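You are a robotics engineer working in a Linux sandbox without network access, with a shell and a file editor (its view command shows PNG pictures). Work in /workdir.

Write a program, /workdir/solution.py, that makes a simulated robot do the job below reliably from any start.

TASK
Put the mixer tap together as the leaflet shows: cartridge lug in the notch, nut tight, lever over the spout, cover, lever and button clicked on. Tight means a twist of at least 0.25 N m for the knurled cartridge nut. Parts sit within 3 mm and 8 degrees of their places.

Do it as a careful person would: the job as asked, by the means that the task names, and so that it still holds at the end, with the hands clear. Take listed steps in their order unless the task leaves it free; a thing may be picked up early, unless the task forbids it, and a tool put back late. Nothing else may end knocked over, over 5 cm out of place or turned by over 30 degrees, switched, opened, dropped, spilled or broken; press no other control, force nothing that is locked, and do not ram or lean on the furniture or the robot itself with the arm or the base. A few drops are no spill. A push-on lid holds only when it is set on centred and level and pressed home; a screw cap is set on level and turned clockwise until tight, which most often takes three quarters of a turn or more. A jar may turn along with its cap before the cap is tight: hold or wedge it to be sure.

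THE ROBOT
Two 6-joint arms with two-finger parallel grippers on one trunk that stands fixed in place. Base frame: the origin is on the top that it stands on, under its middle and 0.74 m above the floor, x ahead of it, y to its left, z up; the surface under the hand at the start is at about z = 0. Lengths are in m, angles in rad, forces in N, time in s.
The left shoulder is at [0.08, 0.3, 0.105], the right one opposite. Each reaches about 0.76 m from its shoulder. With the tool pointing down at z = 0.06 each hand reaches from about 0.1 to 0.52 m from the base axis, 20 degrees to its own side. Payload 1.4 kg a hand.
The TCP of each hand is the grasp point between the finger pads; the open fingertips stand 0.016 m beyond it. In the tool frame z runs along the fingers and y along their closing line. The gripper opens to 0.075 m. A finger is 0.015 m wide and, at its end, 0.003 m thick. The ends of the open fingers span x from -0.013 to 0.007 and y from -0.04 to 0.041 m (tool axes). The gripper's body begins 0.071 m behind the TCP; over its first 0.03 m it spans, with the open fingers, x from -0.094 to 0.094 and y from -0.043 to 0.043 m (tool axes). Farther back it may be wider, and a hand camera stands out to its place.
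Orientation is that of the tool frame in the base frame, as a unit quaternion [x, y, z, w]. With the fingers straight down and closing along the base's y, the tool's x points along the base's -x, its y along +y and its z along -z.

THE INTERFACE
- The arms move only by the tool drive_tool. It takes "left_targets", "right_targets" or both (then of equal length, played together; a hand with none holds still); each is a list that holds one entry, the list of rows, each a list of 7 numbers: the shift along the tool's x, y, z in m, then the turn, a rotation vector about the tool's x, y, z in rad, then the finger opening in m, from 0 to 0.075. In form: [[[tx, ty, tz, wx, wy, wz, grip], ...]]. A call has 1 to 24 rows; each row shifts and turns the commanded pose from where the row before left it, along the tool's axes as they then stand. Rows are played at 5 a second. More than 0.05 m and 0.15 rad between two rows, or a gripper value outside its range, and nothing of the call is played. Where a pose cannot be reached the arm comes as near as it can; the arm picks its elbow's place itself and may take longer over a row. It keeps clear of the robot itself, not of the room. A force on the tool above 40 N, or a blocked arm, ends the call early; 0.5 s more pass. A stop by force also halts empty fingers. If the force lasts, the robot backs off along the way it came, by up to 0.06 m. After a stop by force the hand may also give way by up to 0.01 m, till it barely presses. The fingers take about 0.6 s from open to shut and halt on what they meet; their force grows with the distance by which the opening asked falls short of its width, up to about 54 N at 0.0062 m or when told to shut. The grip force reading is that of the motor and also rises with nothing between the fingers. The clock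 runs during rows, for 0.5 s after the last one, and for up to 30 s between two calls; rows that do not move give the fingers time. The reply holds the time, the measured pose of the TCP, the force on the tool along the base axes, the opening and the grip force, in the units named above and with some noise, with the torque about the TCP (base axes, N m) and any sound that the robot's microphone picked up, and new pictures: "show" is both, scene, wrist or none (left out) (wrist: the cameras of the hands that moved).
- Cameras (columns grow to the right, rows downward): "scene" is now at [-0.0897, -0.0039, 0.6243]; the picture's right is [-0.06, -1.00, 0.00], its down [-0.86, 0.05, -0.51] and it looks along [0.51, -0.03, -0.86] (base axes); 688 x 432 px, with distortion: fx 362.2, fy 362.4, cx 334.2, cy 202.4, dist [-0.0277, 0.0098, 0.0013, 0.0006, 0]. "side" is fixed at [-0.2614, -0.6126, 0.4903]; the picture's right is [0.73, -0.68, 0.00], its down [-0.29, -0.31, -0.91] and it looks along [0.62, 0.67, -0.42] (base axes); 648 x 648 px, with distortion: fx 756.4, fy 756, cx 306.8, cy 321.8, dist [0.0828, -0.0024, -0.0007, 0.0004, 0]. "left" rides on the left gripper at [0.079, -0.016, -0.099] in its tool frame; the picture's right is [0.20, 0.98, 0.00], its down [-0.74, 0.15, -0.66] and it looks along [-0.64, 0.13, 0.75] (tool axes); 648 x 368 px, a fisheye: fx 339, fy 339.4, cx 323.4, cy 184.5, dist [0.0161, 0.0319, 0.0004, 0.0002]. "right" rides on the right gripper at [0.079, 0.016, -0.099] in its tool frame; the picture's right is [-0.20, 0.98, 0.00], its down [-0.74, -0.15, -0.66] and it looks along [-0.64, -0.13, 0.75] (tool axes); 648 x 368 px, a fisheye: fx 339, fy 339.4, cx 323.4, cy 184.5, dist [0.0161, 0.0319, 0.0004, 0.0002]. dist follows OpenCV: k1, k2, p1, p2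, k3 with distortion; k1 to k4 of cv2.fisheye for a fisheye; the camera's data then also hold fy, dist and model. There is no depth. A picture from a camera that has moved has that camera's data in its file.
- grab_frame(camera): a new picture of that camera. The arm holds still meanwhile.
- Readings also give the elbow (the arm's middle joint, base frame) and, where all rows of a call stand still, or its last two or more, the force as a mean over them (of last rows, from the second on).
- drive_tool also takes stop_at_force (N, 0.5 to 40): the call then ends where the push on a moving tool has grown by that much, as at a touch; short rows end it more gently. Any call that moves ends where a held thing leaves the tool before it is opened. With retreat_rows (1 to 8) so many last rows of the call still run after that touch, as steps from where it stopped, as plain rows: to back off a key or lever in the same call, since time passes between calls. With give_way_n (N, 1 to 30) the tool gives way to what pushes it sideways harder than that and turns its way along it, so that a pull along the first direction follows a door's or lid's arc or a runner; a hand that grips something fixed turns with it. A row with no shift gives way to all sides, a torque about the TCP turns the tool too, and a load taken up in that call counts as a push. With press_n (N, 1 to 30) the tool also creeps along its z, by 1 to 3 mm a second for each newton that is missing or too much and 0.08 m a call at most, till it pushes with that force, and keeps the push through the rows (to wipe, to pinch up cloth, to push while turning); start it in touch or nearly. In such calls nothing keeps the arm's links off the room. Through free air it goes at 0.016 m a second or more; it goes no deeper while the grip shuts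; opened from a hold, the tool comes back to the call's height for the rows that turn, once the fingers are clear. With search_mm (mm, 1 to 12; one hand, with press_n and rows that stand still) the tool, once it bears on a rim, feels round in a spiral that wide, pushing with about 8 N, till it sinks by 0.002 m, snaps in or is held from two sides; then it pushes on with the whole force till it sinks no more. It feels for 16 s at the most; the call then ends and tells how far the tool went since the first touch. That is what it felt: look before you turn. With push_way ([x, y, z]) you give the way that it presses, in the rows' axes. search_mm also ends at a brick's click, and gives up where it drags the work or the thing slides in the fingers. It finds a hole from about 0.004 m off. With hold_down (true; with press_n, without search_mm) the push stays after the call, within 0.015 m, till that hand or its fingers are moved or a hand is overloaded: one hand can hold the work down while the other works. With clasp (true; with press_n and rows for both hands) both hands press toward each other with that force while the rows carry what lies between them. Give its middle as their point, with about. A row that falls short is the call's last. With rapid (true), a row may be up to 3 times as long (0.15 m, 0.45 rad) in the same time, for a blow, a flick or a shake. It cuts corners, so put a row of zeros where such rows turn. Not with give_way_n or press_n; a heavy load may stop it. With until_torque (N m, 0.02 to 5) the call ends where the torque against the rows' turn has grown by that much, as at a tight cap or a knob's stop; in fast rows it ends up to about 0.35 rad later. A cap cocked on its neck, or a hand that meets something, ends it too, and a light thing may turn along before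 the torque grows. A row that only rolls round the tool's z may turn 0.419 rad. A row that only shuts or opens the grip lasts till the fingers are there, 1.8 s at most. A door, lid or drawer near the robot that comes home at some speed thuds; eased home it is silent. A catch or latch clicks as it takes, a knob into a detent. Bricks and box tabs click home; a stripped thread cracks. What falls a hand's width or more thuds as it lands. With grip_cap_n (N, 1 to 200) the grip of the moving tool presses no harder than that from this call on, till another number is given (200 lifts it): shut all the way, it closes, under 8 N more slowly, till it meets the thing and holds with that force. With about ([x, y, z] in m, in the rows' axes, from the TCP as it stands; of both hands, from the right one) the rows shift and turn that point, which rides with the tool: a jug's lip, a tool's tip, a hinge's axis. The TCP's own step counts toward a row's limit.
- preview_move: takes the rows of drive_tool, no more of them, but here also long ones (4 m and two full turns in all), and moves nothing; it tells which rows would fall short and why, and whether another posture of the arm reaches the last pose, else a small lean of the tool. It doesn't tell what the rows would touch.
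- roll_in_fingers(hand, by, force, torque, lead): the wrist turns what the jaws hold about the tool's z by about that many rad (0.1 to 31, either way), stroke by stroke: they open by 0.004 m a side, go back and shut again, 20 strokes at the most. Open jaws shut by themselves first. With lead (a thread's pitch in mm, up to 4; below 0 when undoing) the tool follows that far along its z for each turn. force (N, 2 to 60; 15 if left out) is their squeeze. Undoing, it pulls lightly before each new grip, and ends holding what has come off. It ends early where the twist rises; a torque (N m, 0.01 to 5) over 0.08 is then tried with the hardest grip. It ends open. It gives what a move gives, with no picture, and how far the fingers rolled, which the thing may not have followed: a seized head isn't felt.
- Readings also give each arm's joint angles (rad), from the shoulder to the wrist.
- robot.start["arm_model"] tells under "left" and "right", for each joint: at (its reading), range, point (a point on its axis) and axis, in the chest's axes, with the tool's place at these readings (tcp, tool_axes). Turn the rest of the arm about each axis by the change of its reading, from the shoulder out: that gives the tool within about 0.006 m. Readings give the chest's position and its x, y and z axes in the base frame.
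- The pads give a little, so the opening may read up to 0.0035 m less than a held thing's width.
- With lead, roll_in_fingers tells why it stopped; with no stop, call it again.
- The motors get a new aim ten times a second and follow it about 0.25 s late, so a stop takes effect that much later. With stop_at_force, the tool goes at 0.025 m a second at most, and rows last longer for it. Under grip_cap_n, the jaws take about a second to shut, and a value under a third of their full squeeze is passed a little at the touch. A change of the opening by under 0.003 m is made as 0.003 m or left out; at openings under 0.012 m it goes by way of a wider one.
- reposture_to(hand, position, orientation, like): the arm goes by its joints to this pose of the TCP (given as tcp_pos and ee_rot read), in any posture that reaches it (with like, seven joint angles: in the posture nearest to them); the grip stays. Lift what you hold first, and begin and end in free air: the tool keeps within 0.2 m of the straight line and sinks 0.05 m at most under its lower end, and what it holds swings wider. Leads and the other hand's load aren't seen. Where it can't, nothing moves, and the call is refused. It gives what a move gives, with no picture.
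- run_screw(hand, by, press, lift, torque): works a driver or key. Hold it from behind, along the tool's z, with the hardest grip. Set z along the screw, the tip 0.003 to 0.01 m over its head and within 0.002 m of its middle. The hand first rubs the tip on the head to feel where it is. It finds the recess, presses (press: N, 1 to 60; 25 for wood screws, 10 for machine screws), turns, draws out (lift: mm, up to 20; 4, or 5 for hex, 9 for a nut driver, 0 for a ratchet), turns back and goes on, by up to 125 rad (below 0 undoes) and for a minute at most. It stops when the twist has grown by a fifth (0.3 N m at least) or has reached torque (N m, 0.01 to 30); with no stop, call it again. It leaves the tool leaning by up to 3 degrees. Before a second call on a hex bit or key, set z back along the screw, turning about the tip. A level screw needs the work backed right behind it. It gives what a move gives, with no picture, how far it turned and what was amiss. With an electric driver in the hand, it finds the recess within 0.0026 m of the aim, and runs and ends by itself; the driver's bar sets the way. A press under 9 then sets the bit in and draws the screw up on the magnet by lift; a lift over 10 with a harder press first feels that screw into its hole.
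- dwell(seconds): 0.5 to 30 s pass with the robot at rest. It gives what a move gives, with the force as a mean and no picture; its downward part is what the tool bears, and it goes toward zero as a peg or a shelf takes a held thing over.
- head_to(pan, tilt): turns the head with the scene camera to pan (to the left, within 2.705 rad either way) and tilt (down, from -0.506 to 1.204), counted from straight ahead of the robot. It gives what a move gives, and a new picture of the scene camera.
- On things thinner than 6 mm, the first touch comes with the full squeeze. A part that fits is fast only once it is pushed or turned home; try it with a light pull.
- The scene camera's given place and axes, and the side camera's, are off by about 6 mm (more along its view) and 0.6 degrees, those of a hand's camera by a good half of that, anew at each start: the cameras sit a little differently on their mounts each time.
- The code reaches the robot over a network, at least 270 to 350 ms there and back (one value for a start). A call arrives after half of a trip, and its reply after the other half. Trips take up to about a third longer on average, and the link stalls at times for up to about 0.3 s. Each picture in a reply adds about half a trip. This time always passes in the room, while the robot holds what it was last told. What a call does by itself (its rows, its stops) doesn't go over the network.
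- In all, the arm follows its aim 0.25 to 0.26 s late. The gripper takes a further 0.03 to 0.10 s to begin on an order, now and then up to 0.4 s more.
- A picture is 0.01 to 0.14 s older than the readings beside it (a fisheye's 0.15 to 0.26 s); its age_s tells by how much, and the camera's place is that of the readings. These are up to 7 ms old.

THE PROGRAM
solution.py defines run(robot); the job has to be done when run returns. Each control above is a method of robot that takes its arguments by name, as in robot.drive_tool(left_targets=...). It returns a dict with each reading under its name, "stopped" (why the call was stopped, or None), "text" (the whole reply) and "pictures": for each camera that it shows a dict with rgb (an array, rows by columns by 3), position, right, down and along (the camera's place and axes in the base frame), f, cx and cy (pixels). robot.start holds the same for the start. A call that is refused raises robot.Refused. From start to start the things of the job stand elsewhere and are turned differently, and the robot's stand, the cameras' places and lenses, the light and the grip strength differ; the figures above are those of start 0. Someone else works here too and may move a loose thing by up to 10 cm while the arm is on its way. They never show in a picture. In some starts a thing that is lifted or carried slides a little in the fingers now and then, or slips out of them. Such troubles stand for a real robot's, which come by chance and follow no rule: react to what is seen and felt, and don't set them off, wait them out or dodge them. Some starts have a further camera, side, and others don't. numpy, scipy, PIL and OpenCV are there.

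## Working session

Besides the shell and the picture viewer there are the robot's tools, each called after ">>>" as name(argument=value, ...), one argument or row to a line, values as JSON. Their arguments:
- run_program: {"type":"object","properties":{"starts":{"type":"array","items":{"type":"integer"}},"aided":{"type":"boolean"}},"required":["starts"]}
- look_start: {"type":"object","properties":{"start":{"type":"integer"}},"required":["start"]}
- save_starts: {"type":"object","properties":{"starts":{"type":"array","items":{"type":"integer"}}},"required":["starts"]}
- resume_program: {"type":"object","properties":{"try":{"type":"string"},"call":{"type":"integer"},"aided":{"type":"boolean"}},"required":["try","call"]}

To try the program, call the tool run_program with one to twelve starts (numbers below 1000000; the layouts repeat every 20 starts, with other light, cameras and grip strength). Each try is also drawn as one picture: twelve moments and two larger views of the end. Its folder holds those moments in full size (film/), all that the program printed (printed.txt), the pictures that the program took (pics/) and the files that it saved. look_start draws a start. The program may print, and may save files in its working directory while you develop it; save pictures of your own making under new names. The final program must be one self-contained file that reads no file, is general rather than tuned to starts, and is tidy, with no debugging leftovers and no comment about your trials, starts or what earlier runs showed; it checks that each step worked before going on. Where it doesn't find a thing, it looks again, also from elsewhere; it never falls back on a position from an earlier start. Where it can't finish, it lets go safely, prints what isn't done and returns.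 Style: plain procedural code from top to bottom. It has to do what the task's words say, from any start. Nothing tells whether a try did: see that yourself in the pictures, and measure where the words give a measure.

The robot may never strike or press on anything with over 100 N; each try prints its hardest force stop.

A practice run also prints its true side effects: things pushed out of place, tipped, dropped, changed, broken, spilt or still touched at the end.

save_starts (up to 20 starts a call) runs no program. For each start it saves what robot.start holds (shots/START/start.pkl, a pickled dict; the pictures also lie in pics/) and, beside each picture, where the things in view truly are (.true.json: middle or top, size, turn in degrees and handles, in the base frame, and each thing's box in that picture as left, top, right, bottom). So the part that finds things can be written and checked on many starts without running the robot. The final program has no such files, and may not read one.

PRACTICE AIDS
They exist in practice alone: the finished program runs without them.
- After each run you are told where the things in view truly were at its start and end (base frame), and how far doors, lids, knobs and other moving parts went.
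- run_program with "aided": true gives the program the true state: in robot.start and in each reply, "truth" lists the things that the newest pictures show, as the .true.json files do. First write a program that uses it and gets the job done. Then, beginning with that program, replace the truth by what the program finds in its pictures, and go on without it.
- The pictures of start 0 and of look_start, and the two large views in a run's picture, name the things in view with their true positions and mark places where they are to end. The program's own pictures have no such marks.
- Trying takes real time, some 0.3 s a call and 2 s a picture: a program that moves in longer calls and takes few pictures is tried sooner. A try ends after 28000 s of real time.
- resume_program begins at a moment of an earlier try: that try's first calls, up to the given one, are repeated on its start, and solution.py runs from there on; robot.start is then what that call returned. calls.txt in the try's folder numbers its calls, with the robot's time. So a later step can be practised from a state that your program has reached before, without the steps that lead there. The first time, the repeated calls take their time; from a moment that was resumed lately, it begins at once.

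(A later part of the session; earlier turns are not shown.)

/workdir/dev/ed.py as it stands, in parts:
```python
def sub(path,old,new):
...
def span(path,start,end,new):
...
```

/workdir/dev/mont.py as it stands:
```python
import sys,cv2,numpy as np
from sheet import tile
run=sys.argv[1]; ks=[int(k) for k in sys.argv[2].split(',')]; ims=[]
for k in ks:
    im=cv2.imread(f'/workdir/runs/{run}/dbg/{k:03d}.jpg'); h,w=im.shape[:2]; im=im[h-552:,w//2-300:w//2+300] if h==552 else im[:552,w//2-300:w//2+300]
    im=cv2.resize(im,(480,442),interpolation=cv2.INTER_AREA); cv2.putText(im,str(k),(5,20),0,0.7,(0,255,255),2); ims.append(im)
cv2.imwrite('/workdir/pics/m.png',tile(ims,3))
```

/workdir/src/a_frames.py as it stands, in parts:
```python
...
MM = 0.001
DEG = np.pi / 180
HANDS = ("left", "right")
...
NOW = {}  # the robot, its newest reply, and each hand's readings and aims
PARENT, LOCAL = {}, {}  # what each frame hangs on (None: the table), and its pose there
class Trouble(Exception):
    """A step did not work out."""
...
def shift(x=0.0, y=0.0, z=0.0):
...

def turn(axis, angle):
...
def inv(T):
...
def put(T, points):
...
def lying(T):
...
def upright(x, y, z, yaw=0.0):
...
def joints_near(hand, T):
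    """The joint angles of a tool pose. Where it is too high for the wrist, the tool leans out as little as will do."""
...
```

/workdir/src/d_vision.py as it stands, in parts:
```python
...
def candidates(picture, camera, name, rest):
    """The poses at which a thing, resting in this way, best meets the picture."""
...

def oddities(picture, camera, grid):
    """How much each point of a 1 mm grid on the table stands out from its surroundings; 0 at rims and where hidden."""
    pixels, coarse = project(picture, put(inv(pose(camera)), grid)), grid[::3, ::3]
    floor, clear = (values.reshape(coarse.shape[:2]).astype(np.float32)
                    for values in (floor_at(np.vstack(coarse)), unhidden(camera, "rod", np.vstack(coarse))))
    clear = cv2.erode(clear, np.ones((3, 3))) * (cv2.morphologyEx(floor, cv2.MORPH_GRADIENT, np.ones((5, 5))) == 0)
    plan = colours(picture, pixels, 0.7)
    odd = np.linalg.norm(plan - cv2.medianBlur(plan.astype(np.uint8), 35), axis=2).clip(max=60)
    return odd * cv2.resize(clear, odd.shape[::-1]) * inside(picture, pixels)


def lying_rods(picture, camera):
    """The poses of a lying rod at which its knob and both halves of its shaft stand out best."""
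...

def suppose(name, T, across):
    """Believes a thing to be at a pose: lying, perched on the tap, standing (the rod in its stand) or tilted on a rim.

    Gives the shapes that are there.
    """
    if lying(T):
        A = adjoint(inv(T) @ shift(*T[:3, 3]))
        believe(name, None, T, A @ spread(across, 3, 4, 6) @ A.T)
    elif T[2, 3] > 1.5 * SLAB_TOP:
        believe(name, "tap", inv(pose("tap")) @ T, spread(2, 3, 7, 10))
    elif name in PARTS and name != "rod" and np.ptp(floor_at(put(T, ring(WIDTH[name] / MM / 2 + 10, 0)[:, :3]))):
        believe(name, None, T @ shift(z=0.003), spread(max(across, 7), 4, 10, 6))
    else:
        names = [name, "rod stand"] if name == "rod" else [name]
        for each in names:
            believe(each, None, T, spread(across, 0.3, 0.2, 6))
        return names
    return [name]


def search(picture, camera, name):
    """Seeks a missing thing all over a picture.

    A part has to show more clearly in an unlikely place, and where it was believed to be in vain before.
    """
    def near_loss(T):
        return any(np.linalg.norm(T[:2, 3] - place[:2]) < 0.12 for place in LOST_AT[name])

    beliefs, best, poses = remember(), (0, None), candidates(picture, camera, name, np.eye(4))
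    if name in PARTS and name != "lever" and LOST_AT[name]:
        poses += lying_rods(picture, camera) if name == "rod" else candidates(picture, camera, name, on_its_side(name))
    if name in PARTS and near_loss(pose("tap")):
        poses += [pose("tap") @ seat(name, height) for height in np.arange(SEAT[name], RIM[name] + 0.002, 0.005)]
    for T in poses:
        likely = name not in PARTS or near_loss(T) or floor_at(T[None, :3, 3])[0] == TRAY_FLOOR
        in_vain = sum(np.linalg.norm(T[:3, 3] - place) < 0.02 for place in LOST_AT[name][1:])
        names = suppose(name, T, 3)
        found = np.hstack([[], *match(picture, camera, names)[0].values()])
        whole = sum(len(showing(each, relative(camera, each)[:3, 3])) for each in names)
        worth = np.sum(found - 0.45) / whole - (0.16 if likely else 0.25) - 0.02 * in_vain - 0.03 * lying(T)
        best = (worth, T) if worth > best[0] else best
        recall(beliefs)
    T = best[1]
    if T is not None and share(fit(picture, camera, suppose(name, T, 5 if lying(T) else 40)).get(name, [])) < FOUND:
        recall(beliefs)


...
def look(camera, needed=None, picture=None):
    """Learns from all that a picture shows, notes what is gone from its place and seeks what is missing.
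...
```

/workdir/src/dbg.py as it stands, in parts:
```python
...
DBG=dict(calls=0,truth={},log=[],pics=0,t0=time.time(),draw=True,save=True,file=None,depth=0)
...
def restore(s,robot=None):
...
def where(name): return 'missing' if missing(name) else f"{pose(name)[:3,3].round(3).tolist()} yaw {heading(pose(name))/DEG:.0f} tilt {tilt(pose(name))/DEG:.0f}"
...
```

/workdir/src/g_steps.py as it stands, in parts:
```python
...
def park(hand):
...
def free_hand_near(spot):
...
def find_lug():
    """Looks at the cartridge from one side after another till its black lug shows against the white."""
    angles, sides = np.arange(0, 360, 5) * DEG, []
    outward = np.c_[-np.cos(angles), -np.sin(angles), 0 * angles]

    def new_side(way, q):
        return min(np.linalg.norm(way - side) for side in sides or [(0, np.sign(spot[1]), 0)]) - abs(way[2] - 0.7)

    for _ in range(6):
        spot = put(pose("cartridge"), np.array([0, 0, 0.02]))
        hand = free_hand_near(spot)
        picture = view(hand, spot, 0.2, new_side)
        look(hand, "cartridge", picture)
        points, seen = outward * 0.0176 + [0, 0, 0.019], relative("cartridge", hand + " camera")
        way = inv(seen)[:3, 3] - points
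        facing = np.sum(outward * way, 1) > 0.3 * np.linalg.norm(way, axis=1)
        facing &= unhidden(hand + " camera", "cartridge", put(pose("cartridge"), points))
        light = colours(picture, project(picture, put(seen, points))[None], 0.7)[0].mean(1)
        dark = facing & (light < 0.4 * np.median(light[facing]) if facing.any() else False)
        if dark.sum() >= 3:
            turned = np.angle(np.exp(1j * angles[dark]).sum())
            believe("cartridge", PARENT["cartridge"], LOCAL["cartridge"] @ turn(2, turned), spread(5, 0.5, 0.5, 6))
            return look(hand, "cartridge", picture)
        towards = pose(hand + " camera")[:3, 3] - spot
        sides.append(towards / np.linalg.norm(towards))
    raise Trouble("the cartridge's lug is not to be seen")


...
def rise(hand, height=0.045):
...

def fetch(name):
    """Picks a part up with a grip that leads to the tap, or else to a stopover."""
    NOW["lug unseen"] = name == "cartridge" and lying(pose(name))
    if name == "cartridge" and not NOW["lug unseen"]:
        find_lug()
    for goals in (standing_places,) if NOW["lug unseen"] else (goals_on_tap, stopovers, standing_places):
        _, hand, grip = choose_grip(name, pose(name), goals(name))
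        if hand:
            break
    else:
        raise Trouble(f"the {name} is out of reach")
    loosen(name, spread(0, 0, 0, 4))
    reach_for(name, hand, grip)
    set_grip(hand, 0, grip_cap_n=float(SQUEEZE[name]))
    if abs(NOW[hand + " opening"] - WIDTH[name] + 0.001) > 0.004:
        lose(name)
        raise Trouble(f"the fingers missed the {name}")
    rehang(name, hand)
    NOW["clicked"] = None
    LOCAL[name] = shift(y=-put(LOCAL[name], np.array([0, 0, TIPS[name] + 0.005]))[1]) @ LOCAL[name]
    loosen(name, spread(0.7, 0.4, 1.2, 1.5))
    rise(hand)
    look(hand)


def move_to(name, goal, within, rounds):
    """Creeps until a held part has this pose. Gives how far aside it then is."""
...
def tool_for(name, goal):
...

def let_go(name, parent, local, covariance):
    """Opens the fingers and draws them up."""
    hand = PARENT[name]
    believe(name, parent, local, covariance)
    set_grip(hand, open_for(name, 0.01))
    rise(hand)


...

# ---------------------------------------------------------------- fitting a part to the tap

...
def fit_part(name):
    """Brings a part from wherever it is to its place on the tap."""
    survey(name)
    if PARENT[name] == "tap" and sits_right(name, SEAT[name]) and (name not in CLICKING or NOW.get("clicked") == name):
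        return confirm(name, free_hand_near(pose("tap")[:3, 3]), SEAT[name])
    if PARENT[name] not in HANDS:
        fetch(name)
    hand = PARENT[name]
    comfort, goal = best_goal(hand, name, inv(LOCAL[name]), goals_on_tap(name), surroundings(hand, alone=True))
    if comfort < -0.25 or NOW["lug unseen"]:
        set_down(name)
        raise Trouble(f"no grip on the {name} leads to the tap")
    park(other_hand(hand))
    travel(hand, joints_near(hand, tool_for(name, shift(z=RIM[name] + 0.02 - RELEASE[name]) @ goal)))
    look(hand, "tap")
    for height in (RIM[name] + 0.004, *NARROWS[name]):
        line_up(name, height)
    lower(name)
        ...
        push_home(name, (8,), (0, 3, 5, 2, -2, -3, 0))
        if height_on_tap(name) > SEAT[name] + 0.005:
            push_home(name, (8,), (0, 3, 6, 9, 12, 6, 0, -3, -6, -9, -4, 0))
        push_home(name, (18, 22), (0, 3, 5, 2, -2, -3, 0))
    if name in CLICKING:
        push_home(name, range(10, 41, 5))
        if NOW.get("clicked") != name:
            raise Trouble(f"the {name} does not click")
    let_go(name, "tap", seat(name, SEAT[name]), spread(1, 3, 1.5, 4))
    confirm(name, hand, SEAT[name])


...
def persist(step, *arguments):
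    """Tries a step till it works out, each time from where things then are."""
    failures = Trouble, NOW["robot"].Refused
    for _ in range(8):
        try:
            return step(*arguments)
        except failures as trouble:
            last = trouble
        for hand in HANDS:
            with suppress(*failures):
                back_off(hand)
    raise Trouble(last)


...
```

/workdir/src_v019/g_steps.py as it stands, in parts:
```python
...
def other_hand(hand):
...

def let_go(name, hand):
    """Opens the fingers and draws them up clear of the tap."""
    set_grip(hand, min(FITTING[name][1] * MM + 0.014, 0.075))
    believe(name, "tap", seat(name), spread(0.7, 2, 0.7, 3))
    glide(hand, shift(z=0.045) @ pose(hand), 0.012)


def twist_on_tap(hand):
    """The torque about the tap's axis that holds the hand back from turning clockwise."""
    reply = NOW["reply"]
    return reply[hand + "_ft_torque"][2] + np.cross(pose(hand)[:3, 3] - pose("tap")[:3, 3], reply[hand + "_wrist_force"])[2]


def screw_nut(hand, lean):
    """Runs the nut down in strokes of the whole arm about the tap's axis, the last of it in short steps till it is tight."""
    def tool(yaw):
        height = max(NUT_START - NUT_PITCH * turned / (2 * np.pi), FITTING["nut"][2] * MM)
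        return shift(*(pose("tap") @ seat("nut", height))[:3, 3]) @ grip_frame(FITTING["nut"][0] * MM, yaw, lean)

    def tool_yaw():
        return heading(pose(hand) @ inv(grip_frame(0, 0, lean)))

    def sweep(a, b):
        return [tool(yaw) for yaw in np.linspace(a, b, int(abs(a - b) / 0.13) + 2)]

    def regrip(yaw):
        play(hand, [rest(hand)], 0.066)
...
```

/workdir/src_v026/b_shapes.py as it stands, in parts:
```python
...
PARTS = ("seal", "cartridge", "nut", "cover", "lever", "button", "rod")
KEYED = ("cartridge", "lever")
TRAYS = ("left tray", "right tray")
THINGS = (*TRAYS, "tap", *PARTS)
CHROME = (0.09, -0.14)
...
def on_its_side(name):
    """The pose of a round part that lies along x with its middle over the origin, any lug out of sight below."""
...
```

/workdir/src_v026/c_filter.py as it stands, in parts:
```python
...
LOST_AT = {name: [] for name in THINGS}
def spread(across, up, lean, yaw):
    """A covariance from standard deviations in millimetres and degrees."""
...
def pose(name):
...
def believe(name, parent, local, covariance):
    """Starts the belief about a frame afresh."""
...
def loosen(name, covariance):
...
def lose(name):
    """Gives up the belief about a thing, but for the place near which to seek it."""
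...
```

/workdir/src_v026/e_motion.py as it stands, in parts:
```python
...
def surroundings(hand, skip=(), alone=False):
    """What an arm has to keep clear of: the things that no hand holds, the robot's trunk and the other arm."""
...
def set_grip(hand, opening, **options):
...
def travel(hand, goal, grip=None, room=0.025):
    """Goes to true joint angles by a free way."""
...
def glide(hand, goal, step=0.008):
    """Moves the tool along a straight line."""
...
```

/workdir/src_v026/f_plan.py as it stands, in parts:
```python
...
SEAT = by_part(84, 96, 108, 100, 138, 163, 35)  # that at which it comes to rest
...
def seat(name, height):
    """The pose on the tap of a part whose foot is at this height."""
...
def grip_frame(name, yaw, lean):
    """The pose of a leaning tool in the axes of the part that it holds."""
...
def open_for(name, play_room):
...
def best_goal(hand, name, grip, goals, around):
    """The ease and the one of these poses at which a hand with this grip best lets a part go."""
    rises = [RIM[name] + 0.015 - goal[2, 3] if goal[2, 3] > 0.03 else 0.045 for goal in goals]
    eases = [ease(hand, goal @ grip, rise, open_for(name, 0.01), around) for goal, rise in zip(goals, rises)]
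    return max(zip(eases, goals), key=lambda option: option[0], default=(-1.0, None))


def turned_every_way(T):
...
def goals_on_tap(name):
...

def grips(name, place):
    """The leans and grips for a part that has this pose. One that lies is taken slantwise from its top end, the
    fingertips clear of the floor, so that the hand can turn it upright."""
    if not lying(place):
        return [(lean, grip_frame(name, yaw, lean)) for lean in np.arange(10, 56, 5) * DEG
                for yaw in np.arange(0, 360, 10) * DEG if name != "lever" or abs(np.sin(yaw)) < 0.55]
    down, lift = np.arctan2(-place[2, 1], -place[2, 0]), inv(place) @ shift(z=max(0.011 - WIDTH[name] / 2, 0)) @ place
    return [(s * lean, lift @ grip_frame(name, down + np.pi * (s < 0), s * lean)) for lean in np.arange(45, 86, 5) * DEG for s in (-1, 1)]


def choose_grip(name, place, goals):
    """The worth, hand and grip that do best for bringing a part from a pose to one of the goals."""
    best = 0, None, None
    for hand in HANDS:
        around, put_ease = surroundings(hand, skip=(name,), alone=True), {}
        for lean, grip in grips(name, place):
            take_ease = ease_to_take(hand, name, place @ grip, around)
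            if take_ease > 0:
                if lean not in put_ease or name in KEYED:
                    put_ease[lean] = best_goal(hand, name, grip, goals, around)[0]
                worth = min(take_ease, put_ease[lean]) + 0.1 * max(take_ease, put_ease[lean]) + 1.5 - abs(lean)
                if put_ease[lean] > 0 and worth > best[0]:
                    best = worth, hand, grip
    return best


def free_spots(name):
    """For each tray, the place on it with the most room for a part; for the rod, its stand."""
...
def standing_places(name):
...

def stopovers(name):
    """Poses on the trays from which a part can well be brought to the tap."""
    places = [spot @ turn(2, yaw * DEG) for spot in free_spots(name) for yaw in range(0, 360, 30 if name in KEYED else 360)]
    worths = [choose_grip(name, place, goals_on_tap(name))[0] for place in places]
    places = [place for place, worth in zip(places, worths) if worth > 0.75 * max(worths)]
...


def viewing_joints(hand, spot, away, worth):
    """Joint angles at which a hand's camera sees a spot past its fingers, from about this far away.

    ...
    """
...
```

```bash
cd /workdir; cat src/dbg.py src/x3.py; cat dev/env.py dev/ed.py dev/drop4.py dev/drop2.py dev/lie4.py
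```

```text
# ================================================================ DEV ONLY
import pickle, time, os, functools, traceback
np.set_printoptions(precision=2, suppress=True, linewidth=220)
TRUE_NAME={'tap':'tap body','seal':'seal plate','cartridge':'tap cartridge','rod':'waste rod','nut':'knurled cartridge nut','cover':'dome cover','lever':'tap lever','button':'lever button','left tray':'green cartridge tray','right tray':'green lever tray'}
DBG=dict(calls=0,truth={},log=[],pics=0,t0=time.time(),draw=True,save=True,file=None,depth=0)
def say(*a,loud=False):
    if DBG.get("mute"): return
    s=' '.join(map(str,a))
    if DBG['file']: DBG['file'].write(f"c{DBG['calls']} "+'  '*DBG['depth']+s+'\n'); DBG['file'].flush()
    if loud or DBG.get('loud'): print(f"c{DBG['calls']}",s)
def true_pose(name,truth=None):
    t=(truth or DBG['truth'])[TRUE_NAME[name]]; yaw=np.radians(t['yaw']-90); c=np.array(t['centre']); c[2]=t['foot_top_z'][0]
    return upright(*c,yaw)@shift({'tap':-0.0243,'lever':-0.0325,'cartridge':0.0015}.get(name,0))
class Spy:
    def __init__(s,robot): s.r=robot; s.start=robot.start; s.Refused=robot.Refused; s.note(robot.start)
    def note(s,r):
        DBG['fresh']=[t['name'] for t in r.get('truth') or []]
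        for t in r.get('truth') or []: DBG['truth'][t['name']]=t
    def __getattr__(s,n):
        def f(**k):
            try: r=getattr(s.r,n)(**k)
            except s.Refused as e: say('REFUSED',n,str(e)[:200],loud=True); raise
            DBG['calls']+=1; s.note(r)
            extra=[l for l in r['text'].split('\n') if l.strip() and not l.startswith(('left_','right_','chest','head','time_s')) and 'joints allow' not in l]
            if extra and n not in('grab_frame','head_to'): say('!',n,' | '.join(extra)[:260],loud=not('snap' in extra[0] or 'torque grew' in extra[0]))
            DBG['log'].append(dict(n=n,call=DBG['calls'],k=k,r={a:b for a,b in r.items() if a!='pictures'},aim={h:NOW.get(h+' aim') for h in HANDS}))
            return r
        return f
def state():
    import copy
    return copy.deepcopy(dict(NOW={k:v for k,v in NOW.items() if k not in('robot','reply')},COVARIANCE=COVARIANCE,PARENT=PARENT,LOCAL=LOCAL,JOINT_ERROR=JOINT_ERROR,BREAKAWAY=BREAKAWAY,LOST_AT=LOST_AT,calls=DBG['calls'],truth=DBG['truth'],fresh=DBG.get('fresh'),reply={k:v for k,v in NOW['reply'].items() if k!='pictures'}))
def checkpoint(tag):
    if not DBG['save']: return
    pickle.dump(state(),open(f'cp_{DBG["calls"]}.pkl','wb')); pickle.dump(DBG['log'],open('log.pkl','wb'))
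    say(f"== {tag}: sim {NOW['reply']['time_s']:.0f}s real {time.time()-DBG['t0']:.0f}s cpu {time.process_time():.0f}s pics {DBG['pics']}",loud=tag=='end')
def restore(s,robot=None):
    import copy
    s=pickle.load(open(s,'rb')) if isinstance(s,str) else copy.deepcopy(s)
    NOW.clear(); NOW.update(s['NOW']); NOW['robot']=robot; NOW['reply']=s['reply']; COVARIANCE[:]=s['COVARIANCE']
    for k in ('PARENT','LOCAL','JOINT_ERROR','BREAKAWAY'): globals()[k].clear(); globals()[k].update(s.get(k,{}))
    LOST_AT.update({n:[] for n in THINGS}); LOST_AT.update(s.get('LOST_AT',{n:[np.r_[v,0.01]] for n,v in s.get('LAST_SEEN',{}).items()}))
    for h in HANDS: NOW.setdefault(h+' barred',[])
    NOW.setdefault('lug unseen',False); NOW.setdefault('aside',(0,0))
    DBG['calls']=s['calls']; DBG['truth']=s['truth']; DBG['fresh']=s.get('fresh') or []
    for h in HANDS: SHAPES[h+' fingers']=finger_shape(NOW[h+' opening'])
def drawing(picture,camera,names,scale=1.5):
    im=cv2.resize(picture['rgb'][:,:,::-1],None,fx=scale,fy=scale,interpolation=cv2.INTER_CUBIC)
    for n in names:
        if missing(n): continue
        seen=relative(n,camera+' camera'); rows=visible_edges(picture,camera+' camera',n,seen)
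        for u in project(picture,put(seen,rows[:,:3])): cv2.circle(im,tuple((((u+0.5)*scale-0.5)*16).astype(int).tolist()),14,(255,0,255),-1,cv2.LINE_AA,4)
    return im[::-1,::-1].copy() if camera in HANDS else im
def mmdeg(d): return np.r_[d[:3]/MM,d[3:]/DEG]
def sds(C): return mmdeg(np.sqrt(np.abs(np.diag(C))))
def err(name):
    if name not in TRUE_NAME or TRUE_NAME[name] not in DBG.get('fresh',()) or missing(name): return ''
    T=true_pose(name); P=pose(name)
    return f" e{((P-T)[:3,3]/MM).round(1)}"+(f" y{wrap(heading(P)-heading(T))/DEG:.0f}" if name in(*KEYED,'tap') else '')+f" t{tilt(P)/DEG:.0f}/{DBG['truth'][TRUE_NAME[name]]['tilt']}"
def where(name): return 'missing' if missing(name) else f"{pose(name)[:3,3].round(3).tolist()} yaw {heading(pose(name))/DEG:.0f} tilt {tilt(pose(name))/DEG:.0f}"
def from_truth(robot):
    for n in TRUE_NAME:
        T=true_pose(n)
        if 'tray' in n: T=upright(*T[:2,3],0)
        believe(n,None,T,spread(1,0.2,0.1,1) if n not in PARTS else spread(1,0.3,0.2,2))
    believe('rod stand',None,LOCAL['rod'].copy(),spread(1,0.3,0.2,2)); NOW["leaflet"]=(pose(TRAYS[0])+pose(TRAYS[1]))[:2,3]/2+[0.147,0]
def rel(name):
    d=mmdeg(twist(relative(name,'tap'))); h=PARENT[name] if PARENT[name] in HANDS else 'left'; r=NOW['reply']
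    return f"rel {d[:3].round(1)} tilt {tilt(relative(name,'tap'))/DEG:.1f} yaw {heading(relative(name,'tap'))/DEG:.1f} F {r.get(h+'_wrist_force')} w {r.get(h+'_gripper_width')}"
def around(name):
    def deco(g):
        f=globals()[name]; globals()[name]=lambda *a,**k: g(f,*a,**k)
    return deco
@around('look')
def _(f,camera,needed=None,picture=None):
    picture=picture or photograph(camera); k=DBG['pics']; DBG['pics']+=1; before=state(); out={}; t=time.process_time()
    if DBG['save']:
        os.makedirs('dbg',exist_ok=True)
        pickle.dump(dict(state=before,camera=camera,needed=needed,picture={a:b for a,b in picture.items() if isinstance(a,str)}),open(f'dbg/{k:03d}.pkl','wb'))
    try: out=f(camera,needed,picture); return out
    finally:
        if DBG['save']: cv2.imwrite(f'dbg/{k:03d}.jpg',drawing(picture,camera,THINGS))
        say(f'pic {k} {camera} {time.process_time()-t:.1f}s:','|'.join(f'{n[:7]} {share(s):.2f}/{len(s)}{err(n) if n in(needed,DBG.get("part")) else ""}' for n,s in out.items()))
@around('search')
def _(f,picture,camera,name):
    f(picture,camera,name)
    if not missing(name): say('found',name,where(name),err(name),loud=bool(LOST_AT[name]))
@around('lose')
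def _(f,name): say('LOSE',name,where(name),'pic',DBG['pics']-1,loud=True); f(name)
@around('track')
def _(f,picture,camera,name):
    before=LOCAL[name]; out=f(picture,camera,name); d=mmdeg(twist(LOCAL[name]@inv(before))); d[:3]=(LOCAL[name]-before)[:3,3]/MM
    if np.abs(d[:3]).max()>2 or np.abs(d[3:]).max()>3 or share(out.get(name,[]))<FOUND: say('SLID',name,d.round(1),f'{share(out.get(name,[])):.2f} pic',DBG['pics']-1,loud=True)
    if TRUE_NAME[name] in DBG.get('fresh',()):
        t=DBG['truth'][TRUE_NAME[name]]; e=(pose(name)-true_pose(name))[:3,3]/MM
        if np.abs(e).max()>3 or abs(t['tilt']-tilt(pose(name))/DEG)>3.5: say('BADFIT',name,err(name),'pic',DBG['pics']-1,loud=True)
    return out
def _step(n):
    @around(n)
    def _(f,*a,**k):
        if n in('fit_part','screw_nut','calibrate','clear_hands'): DBG['part']=a[0] if a else 'nut'; checkpoint(n+str(a))
        say(n,*[x for x in a if isinstance(x,(str,float,int))]); DBG['depth']+=1
        try: out=f(*a,**k)
        except Trouble as e:
            if DBG['depth']==1: say('TROUBLE',n,*a[:1],e,loud=True)
            raise
        finally: DBG['depth']-=1
        if n in('line_up','lower','push_home','confirm','look_across'): say('->',rel(a[0]))
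        if n=='creep_down' and not out: say('CAUGHT',a[0],(np.array(NOW['aside'])/MM).round(1),rel(a[0])[:24],loud=True)
        if n=='find_lug': say('->',where('cartridge'))
        if n=='screw_nut': say('nut turns',round(NOW['nut turned']/2/np.pi,2),'twist',DBG.get('twist'),loud=True)
        return out
for n in('fit_part','screw_nut','calibrate','clear_hands','fetch','find_lug','set_down','line_up','lower','push_home','confirm','back_off','look_across','creep_down'): _step(n)
@around('reach_for')
def _(f,name,hand,grip):
    T=pose(name)@grip; say('grip',name,hand,f'lean {np.arccos(-T[2,2])/DEG:.0f} yaw {np.arctan2(-T[1,0],-T[0,0])/DEG:.0f}'); f(name,hand,grip)
@around('longest_stroke')
def _(f): o=f(); say('stroke',o[0],np.array(o[1:])/DEG); return o
@around('bear')
def _(f,hand,tools,spot,force,**k):
    try: return f(hand,tools,spot,force,**k)
    finally:
        if held_by(hand): say('bear',force,len(tools),rel(held_by(hand)))
        else: DBG['twist']=round(twist_on_tap(hand),2); say('turn',len(tools),f"{NOW['nut turned']/2/np.pi:.2f}",f'yaw {heading(pose(hand)@DOWN)/DEG:.1f} twist',DBG['twist'])
@around('run')
def _(f,robot):
    DBG['file']=open('log.txt','w')
    try: (globals().get('main') or f)(Spy(robot))
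    finally: checkpoint('end')


def main(robot):
    begin(robot); R=np.random.default_rng(int(abs(robot.start['left_tcp_pos'][0]*1e4+robot.start['right_tcp_pos'][2]*1e7)))
    real_travel,real_play=travel,play; todo=set(DROP)
    def cut(hand,aims,grip=None,**k):
        name=held_by(hand); rows=[]; frac=R.uniform(*FRAC); n=max(int(len(aims)*frac)-3,0)
        for i,a in enumerate(np.clip(aims,LOWEST,HIGHEST)[:n+4]):
            rows+=[[*s,0 if i<n else open_for(name,0.01)] for s in steps_to(hand,a)]; NOW[hand+' aim']=a
        for f in range(0,len(rows),24): take_reply(robot.drive_tool(**{hand+'_targets':[rows[f:f+24]]}))
        NOW[hand+' grip']=open_for(name,0.01); take_reply(robot.dwell(seconds=1.5)); lose(name); DBG['dropped']=name,frac
        raise Trouble('dev drop')
    def travel2(hand,*a,**k):
        if held_by(hand) in todo: todo.remove(held_by(hand)); globals()['play']=cut
        try: real_travel(hand,*a,**k)
        finally: globals()['play']=real_play
    globals()['travel']=travel2
    real_look=look
    def look2(camera,*a,**k):
        try: return real_look(camera,*a,**k)
        finally:
            if DBG.get('dropped') and TRUE_NAME[DBG['dropped'][0]] in DBG['fresh']:
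                name,frac=DBG.pop('dropped'); t=DBG['truth'][TRUE_NAME[name]]
                say('DROPPED',name,f'{frac:.2f}',t['centre'],t['foot_top_z'],'tilt',t['tilt'],'yaw',t['yaw'],'pics',DBG['pics'],DBG['pics']+2,loud=True)
    globals()['look']=look2
    persist(calibrate)
    for name in ORDER:
        try:
            persist(fit_part,name); say('OK',name,loud=name in DROP)
            if name=='nut' and 'cover' in ORDER: persist(screw_nut)
        except Trouble as e:
            say('FAILED',name,e,loud=True)
            if name!='rod': break
            try: persist(clear_hands)
            except Trouble: break
            believe('rod',None,shift(3,3,0),0)
DROP=('rod','cartridge','nut'); ORDER=('rod','seal','cartridge','nut'); FRAC=(0.45,0.8)
import glob,sys
sys.path.insert(0,'/workdir/dev')
exec(''.join(open(f).read() for f in sorted(glob.glob('/workdir/src/[a-z]_*.py')))+open('/workdir/src/dbg.py').read())
from sheet import tile
DBG['save']=False
class Fake:
    Refused=KeyError
    def __init__(s,n):
        import json
        s.start=pickle.load(open(f'/workdir/shots/{n}/start.pkl','rb'))
        s.start['truth']=[t for c in('left','right','side','scene') for t in json.load(open(f'/workdir/shots/{n}/pics/000_{c}.true.json'))['things']]
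def fresh(n):
    NOW.clear(); COVARIANCE[:]=0; PARENT.clear(); LOCAL.clear(); LOST_AT.update({n:[] for n in THINGS}); DBG['truth']={}
    for k in JOINT_ERROR: JOINT_ERROR[k][:]=0
    r=Spy(Fake(n)); begin(r); return r
def sub(path,old,new):
    path='/workdir/src/'+path; s=open(path).read(); assert s.count(old)==1,(path,old,s.count(old)); open(path,'w').write(s.replace(old,new))
def span(path,start,end,new):
    path='/workdir/src/'+path; s=open(path).read(); a=s.index(start); b=s.index(end,a) if end else len(s); open(path,'w').write(s[:a]+new+s[b:])
exec(open("/workdir/dev/env.py").read()); from drops import DROPS
DBG['mute']=1; name='rod'
jobs=[('028_start0',range(13,15)),('028_start1',range(15,24)),('028_start2',list(range(13,15))+list(range(33,40))),('028_start3',range(13,15)),('028_start5',list(range(12,17))+[51,52,53]),('028_start8',range(14,16)),('028_start9',range(13,36)),('028_start12',range(12,28))]
for run,ks in jobs[int(sys.argv[1])::2]:
    line=run[4:]+': '
    for k in ks:
        p=pickle.load(open(f"/workdir/runs/{run}/dbg/{k:03d}.pkl",'rb')); restore(p['state']); pic=p['picture']; cam=p['camera']+' camera'
        if p['camera']=='scene': continue
        c=np.array(DBG['truth']['waste rod']['centre']); believe(name,None,NOWHERE,0); LOST_AT[name]=LOST_AT[name][:1]
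        fit(pic,cam,[n for n in THINGS if PARENT[n] not in HANDS]); search(pic,cam,name)
        if missing(name): line+=f'{k} - | '
        else:
            m=put(pose(name),np.array([0,0,0.048])); e=(m-c)/MM; line+=f"{k} {e.round(0).astype(int).tolist() if np.abs(e).max()<20 else 'F'+str(m[:2].round(3).tolist())} s{share(match(pic,cam,[name])[0].get(name,[])):.2f} | "
    print(line,flush=True)
exec(open("/workdir/dev/env.py").read()); from drops import DROPS
DBG['mute']=1; want=sys.argv[1].split(','); ims=[]
for d in DROPS:
    name=d['name']
    if name not in want or (d['tilt']<5 and len(sys.argv)<3): continue
    line=f"{d['run'][4:]} {name} tilt {d['tilt']}: "
    for k in d['pics']:
        p=pickle.load(open(f"/workdir/runs/{d['run']}/dbg/{k:03d}.pkl",'rb')); restore(p['state']); pic=p['picture']; cam=p['camera']+' camera'
        fit(pic,cam,[n for n in THINGS if PARENT[n] not in HANDS]); LOST_AT[name]=[np.array(d['centre'])+[0.03,0.02,0.08]]; believe(name,None,NOWHERE,0); t=time.time()
        search(pic,cam,name); h=SHAPES[name]['tubes'][:,4].max()/2
        if missing(name): line+='none | '
        else:
            e=(put(pose(name),np.array([0.0325*(name=='lever'),0,h]))-d['centre'])/MM; line+=f"{e.round(0).astype(int)} t{tilt(pose(name))/DEG:.0f} s{share(match(pic,cam,[name])[0].get(name,[])):.2f} | "
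    print(line,f'{time.time()-t:.1f}s',flush=True)
exec(open("/workdir/dev/env.py").read())
for run,name in [a.split(':') for a in sys.argv[1:]]:
    f=sorted(glob.glob(f'/workdir/runs/{run}/cp_*.pkl'),key=lambda s:int(s.split('_')[-1][:-4]))[-1]; restore(f); place=pose(name); goals=standing_places(name)
    print(run,where(name))
    for hand in HANDS:
        around=surroundings(hand,skip=(name,),alone=True); line=hand[0]+': '
        for lean,grip in grips(name,place):
            T=place@grip; q=joints_for(hand,T); room=joint_room(q)
            if room>-0.3:
                c=clearance(hand,q,open_for(name,0.026),around,floor=-0.005)
                line+=f'{lean/DEG:.0f}:r{room:.2f} c{c.min()*1000:.0f}/{c.argmin()} p{best_goal(hand,name,grip,goals,around)[0]:.1f} | '
        print(line)
```

```bash
cd /workdir; grep -n "pic 1[5-9] \|pic 2[0-3] \|LOSE\|TROUBLE" runs/028_start0/log.txt | head -30 | cut -c1-220; cd dev; python3 mont.py 028_start0 17,19
```

```text
11:c8   LOSE tap [0.26, 0.015, 0.0] yaw -118 tilt 0 pic 2
31:c32   LOSE rod [0.333, -0.039, 0.103] yaw -149 tilt 2 pic 10
32:c32   TROUBLE fit_part rod dev drop
45:c42     pic 15 right 0.2s: left tr 0.82/24|right t 0.80/29|tap 0.54/28|cartrid 0.81/59|nut 0.79/51|lever 0.71/94|rod 0.67/63 e[ 43.7 -18.1   7.8] t86/87
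47:c46     pic 16 right 0.3s: left tr 0.82/35|right t 0.79/32|tap 0.53/29|cartrid 0.77/119|nut 0.78/76|lever 0.70/144|rod 0.73/47 e[ 42.8 -17.6   7.4] t87/87
48:c49   LOSE tap [0.205, 0.024, 0.0] yaw -111 tilt 0 pic 17
49:c49   pic 17 right 0.1s: 
50:c49   TROUBLE fit_part rod the tap is not where it was
56:c50   pic 18 scene 1.2s: left tr 0.79/81|right t 0.75/32|seal 0.80/50|cartrid 0.70/121|nut 0.81/76|lever 0.71/127|button 0.72/60
57:c52   LOSE tap [0.205, 0.025, -0.0] yaw -111 tilt 0 pic 19
58:c52   pic 19 right 0.1s: 
59:c52   TROUBLE fit_part rod the tap is not where it was
65:c53   pic 20 scene 1.3s: left tr 0.81/81|right t 0.75/32|seal 0.77/50|cartrid 0.71/121|nut 0.79/76|lever 0.72/127|button 0.74/60
66:c55   LOSE tap [0.205, 0.024, -0.0] yaw -112 tilt 0 pic 21
67:c55   pic 21 right 0.1s: 
68:c55   TROUBLE fit_part rod the tap is not where it was
74:c56   pic 22 scene 1.1s: left tr 0.78/81|right t 0.78/32|seal 0.78/50|cartrid 0.71/121|nut 0.80/76|lever 0.73/129|button 0.73/60
75:c58   LOSE tap [0.205, 0.024, -0.0] yaw -112 tilt 0 pic 23
76:c58   pic 23 right 0.1s: 
77:c58   TROUBLE fit_part rod the tap is not where it was
84:c61   LOSE tap [0.205, 0.024, -0.0] yaw -111 tilt 0 pic 25
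86:c61   TROUBLE fit_part rod the tap is not where it was
93:c64   LOSE tap [0.205, 0.024, -0.0] yaw -111 tilt 0 pic 27
95:c64   TROUBLE fit_part rod the tap is not where it was
102:c67   LOSE tap [0.205, 0.024, -0.0] yaw -111 tilt 0 pic 29
104:c67   TROUBLE fit_part rod the tap is not where it was
112:c84     LOSE rod [0.36, -0.304, 0.005] yaw -143 tilt 0 pic 31
114:c84   TROUBLE clear_hands the rod is not where it was
152:c139   LOSE cartridge [0.258, 0.128, 0.153] yaw -32 tilt 1 pic 44
153:c139   TROUBLE fit_part cartridge dev drop
```

View /workdir/pics/m.png

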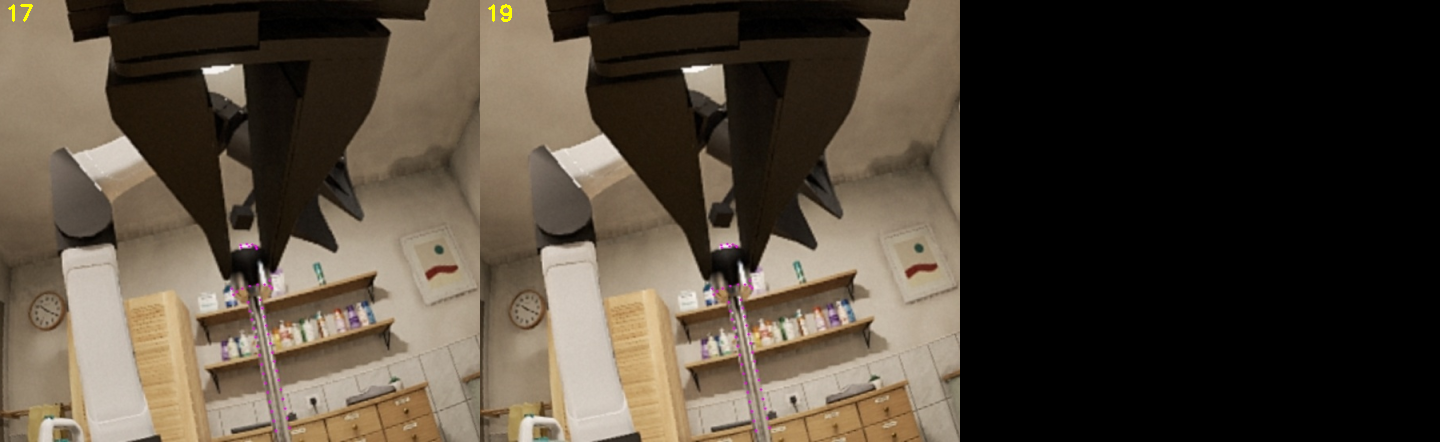

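```bash
cd /workdir; cp -r src src_v028; cat > /tmp/e.py <<'EOF'
exec(open('/workdir/dev/ed.py').read())
span('d_vision.py','def oddities(','def suppose(','')
sub('d_vision.py','''    if name in PARTS and name != "lever" and LOST_AT[name]:
        poses += lying_rods(picture, camera) if name == "rod" else candidates(picture, camera, name, on_its_side(name))
''','''    if name in ROLLING and LOST_AT[name]:
        poses += candidates(picture, camera, name, on_its_side(name))
''')
sub('b_shapes.py','''KEYED = ("cartridge", "lever")
''','''KEYED = ("cartridge", "lever")
ROLLING = ("seal", "cartridge", "nut", "cover", "button")
''')
sub('f_plan.py','goal[2, 3] > 0.03 else','goal[2, 3] > 0.04 else')
span('f_plan.py','def grips(','def choose_grip(','''def grips(name, place):
    """The leans and grips for a part that has this pose. One that lies is taken slantwise from its top end, so that
    the hand can turn it upright."""
    if lying(place):
        down = np.arctan2(-place[2, 1], -place[2, 0])
        return [(lean, grip_frame(name, down + np.pi * (lean < 0), lean)) for lean in np.r_[-85:-44:5, 45:86:5] * DEG]
    return [(lean, grip_frame(name, yaw, lean)) for lean in np.arange(10, 56, 5) * DEG
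            for yaw in np.arange(0, 360, 10) * DEG if name != "lever" or abs(np.sin(yaw)) < 0.55]


''')
span('f_plan.py','def stopovers(','def viewing_joints(','''def best_starts(name, places, goals):
    """Those of the places from which a part can well be brought to one of the goals."""
    worths = [choose_grip(name, place, goals)[0] for place in places]
    return [place for place, worth in zip(places, worths) if worth > 0.75 * max(worths)]


def stopovers(name):
    """Standing places on the way to the tap."""
    places = [spot @ turn(2, yaw * DEG) for spot in free_spots(name) for yaw in range(0, 360, 30 if name in KEYED else 360)]
    places = best_starts(name, places, goals_on_tap(name))
    return places if name in KEYED else [T for place in places for T in turned_every_way(place)]


def lying_stopovers(name):
    """Lying places on the way to a standing one."""
    places = standing_places(name)
    return best_starts(name, [T @ on_its_side(name) for T in places[::3] if name in ROLLING], places)


''')
span('g_steps.py','def fetch(','    loosen(name, spread(0, 0, 0, 4))','''def fetch(name):
    """Picks a part up with a grip that leads to the tap, or else to a stopover. One that lies has to be stood up first."""
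    NOW["taken lying"] = lying(pose(name))
    if name == "cartridge" and not NOW["taken lying"]:
        find_lug()
    for goals in (standing_places, lying_stopovers) if NOW["taken lying"] else (goals_on_tap, stopovers, standing_places):
        _, hand, grip = choose_grip(name, pose(name), goals(name))
        if hand:
            break
    else:
        lose(name)
        raise Trouble(f"the {name} is out of reach")
''')
span('g_steps.py','def let_go(','# ---------------------------------------------------------------- fitting a part','''def let_go(name, hand):
    set_grip(hand, open_for(name, 0.01))
    rise(hand)


def set_down(name):
    """Puts a held part on a tray, at a stopover if it can."""
    hand = PARENT[name]
    for goals in (stopovers, standing_places, lying_stopovers):
        comfort, goal = best_goal(hand, name, inv(LOCAL[name]), goals(name), surroundings(hand, alone=True))
        if comfort > -0.25:
            break
    else:
        raise Trouble(f"there is no place to put the {name} down")
    park(other_hand(hand))
    travel(hand, joints_near(hand, tool_for(name, shift(z=0.045) @ goal)))
    look(hand)
    move_to(name, shift(z=0.04) @ goal, 1.0 * MM, 5)
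    glide(hand, tool_for(name, shift(z=0.005) @ goal))
    move_to(name, goal, 1.0 * MM, 6)
    suppose(name, goal, 2)
    let_go(name, hand)
    look(hand, name)


''')
sub('g_steps.py','or NOW["lug unseen"]:','or NOW["taken lying"]:')
sub('g_steps.py','''    let_go(name, "tap", seat(name, SEAT[name]), spread(1, 3, 1.5, 4))
''','''    believe(name, "tap", seat(name, SEAT[name]), spread(1, 3, 1.5, 4))
    let_go(name, hand)
''')
sub('g_steps.py','''    for _ in range(6):
        spot = put(pose("cartridge"), np.array([0, 0, 0.02]))
        hand = free_hand_near(spot)
''','''    for attempt in range(6):
        spot = put(pose("cartridge"), np.array([0, 0, 0.02]))
        hand = free_hand_near(spot + [0, 0.12 * (-1) ** (attempt // 2), 0])
''')
sub('g_steps.py','for _ in range(8):','for _ in range(12):')
sub('dbg.py',"NOW.setdefault('lug unseen',False)","NOW.setdefault('taken lying',False)")
EOF
python3 /tmp/e.py; cat > dev/lie5.py <<'EOF'
exec(open("/workdir/dev/env.py").read()); DBG['mute']=1
for run,name in [a.split(':') for a in sys.argv[1:]]:
    f=sorted(glob.glob(f'/workdir/runs/{run}/cp_*.pkl'),key=lambda s:int(s.split('_')[-1][:-4]))[-1]; restore(f); place=pose(name)
    if not lying(place): print(run,'not lying'); continue
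    for h in HANDS: NOW[h+' barred']=[]
    t=time.time(); ls=lying_stopovers(name); t1=time.time()-t
    w,hand,grip=choose_grip(name,place,ls)
    print(run,where(name),'top dir',round(np.arctan2(place[1,2],place[0,2])/DEG),'stopovers',[(int(T[1,3]*100),round(np.arctan2(T[1,2],T[0,2])/DEG)) for T in ls],f'{t1:.1f}s',round(w,2),hand)
EOF
grep -l "cartridge is out of reach" runs/028_*/log.txt; python3 dev/lie5.py $(grep -l "cartridge is out of reach" runs/028_*/log.txt | sed 's|runs/||; s|/log.txt|:cartridge|')
```

```text
runs/028_start0/log.txt
runs/028_start1/log.txt
runs/028_start12/log.txt
runs/028_start2/log.txt
runs/028_start3/log.txt
028_start0 [0.308, 0.08, 0.015] yaw 150 tilt 86 top dir -24 stopovers [(19, 90), (-27, -150), (-27, -120), (-30, 120)] 4.2s 1.11 left
028_start1 [0.253, 0.19, 0.022] yaw -34 tilt 86 top dir 119 stopovers [(-28, -150), (-27, -120), (-30, 120)] 4.3s 0 None
028_start12 [0.306, 0.095, 0.02] yaw 30 tilt 90 top dir -67 stopovers [(23, -120), (-27, -150), (-27, -120), (-30, 120)] 4.3s 0 None
028_start2 [0.266, 0.257, 0.021] yaw -109 tilt 87 top dir 37 stopovers [(23, -150), (23, -120), (19, 90), (20, 120), (-29, 180), (-27, -150), (-27, -120), (-30, 120)] 4.6s 1.53 left
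028_start3 [0.274, 0.224, 0.021] yaw -68 tilt 88 top dir 37 stopovers [(23, -120), (19, 90), (-27, -150), (-27, -120), (-30, 120)] 4.3s 1.53 left
```

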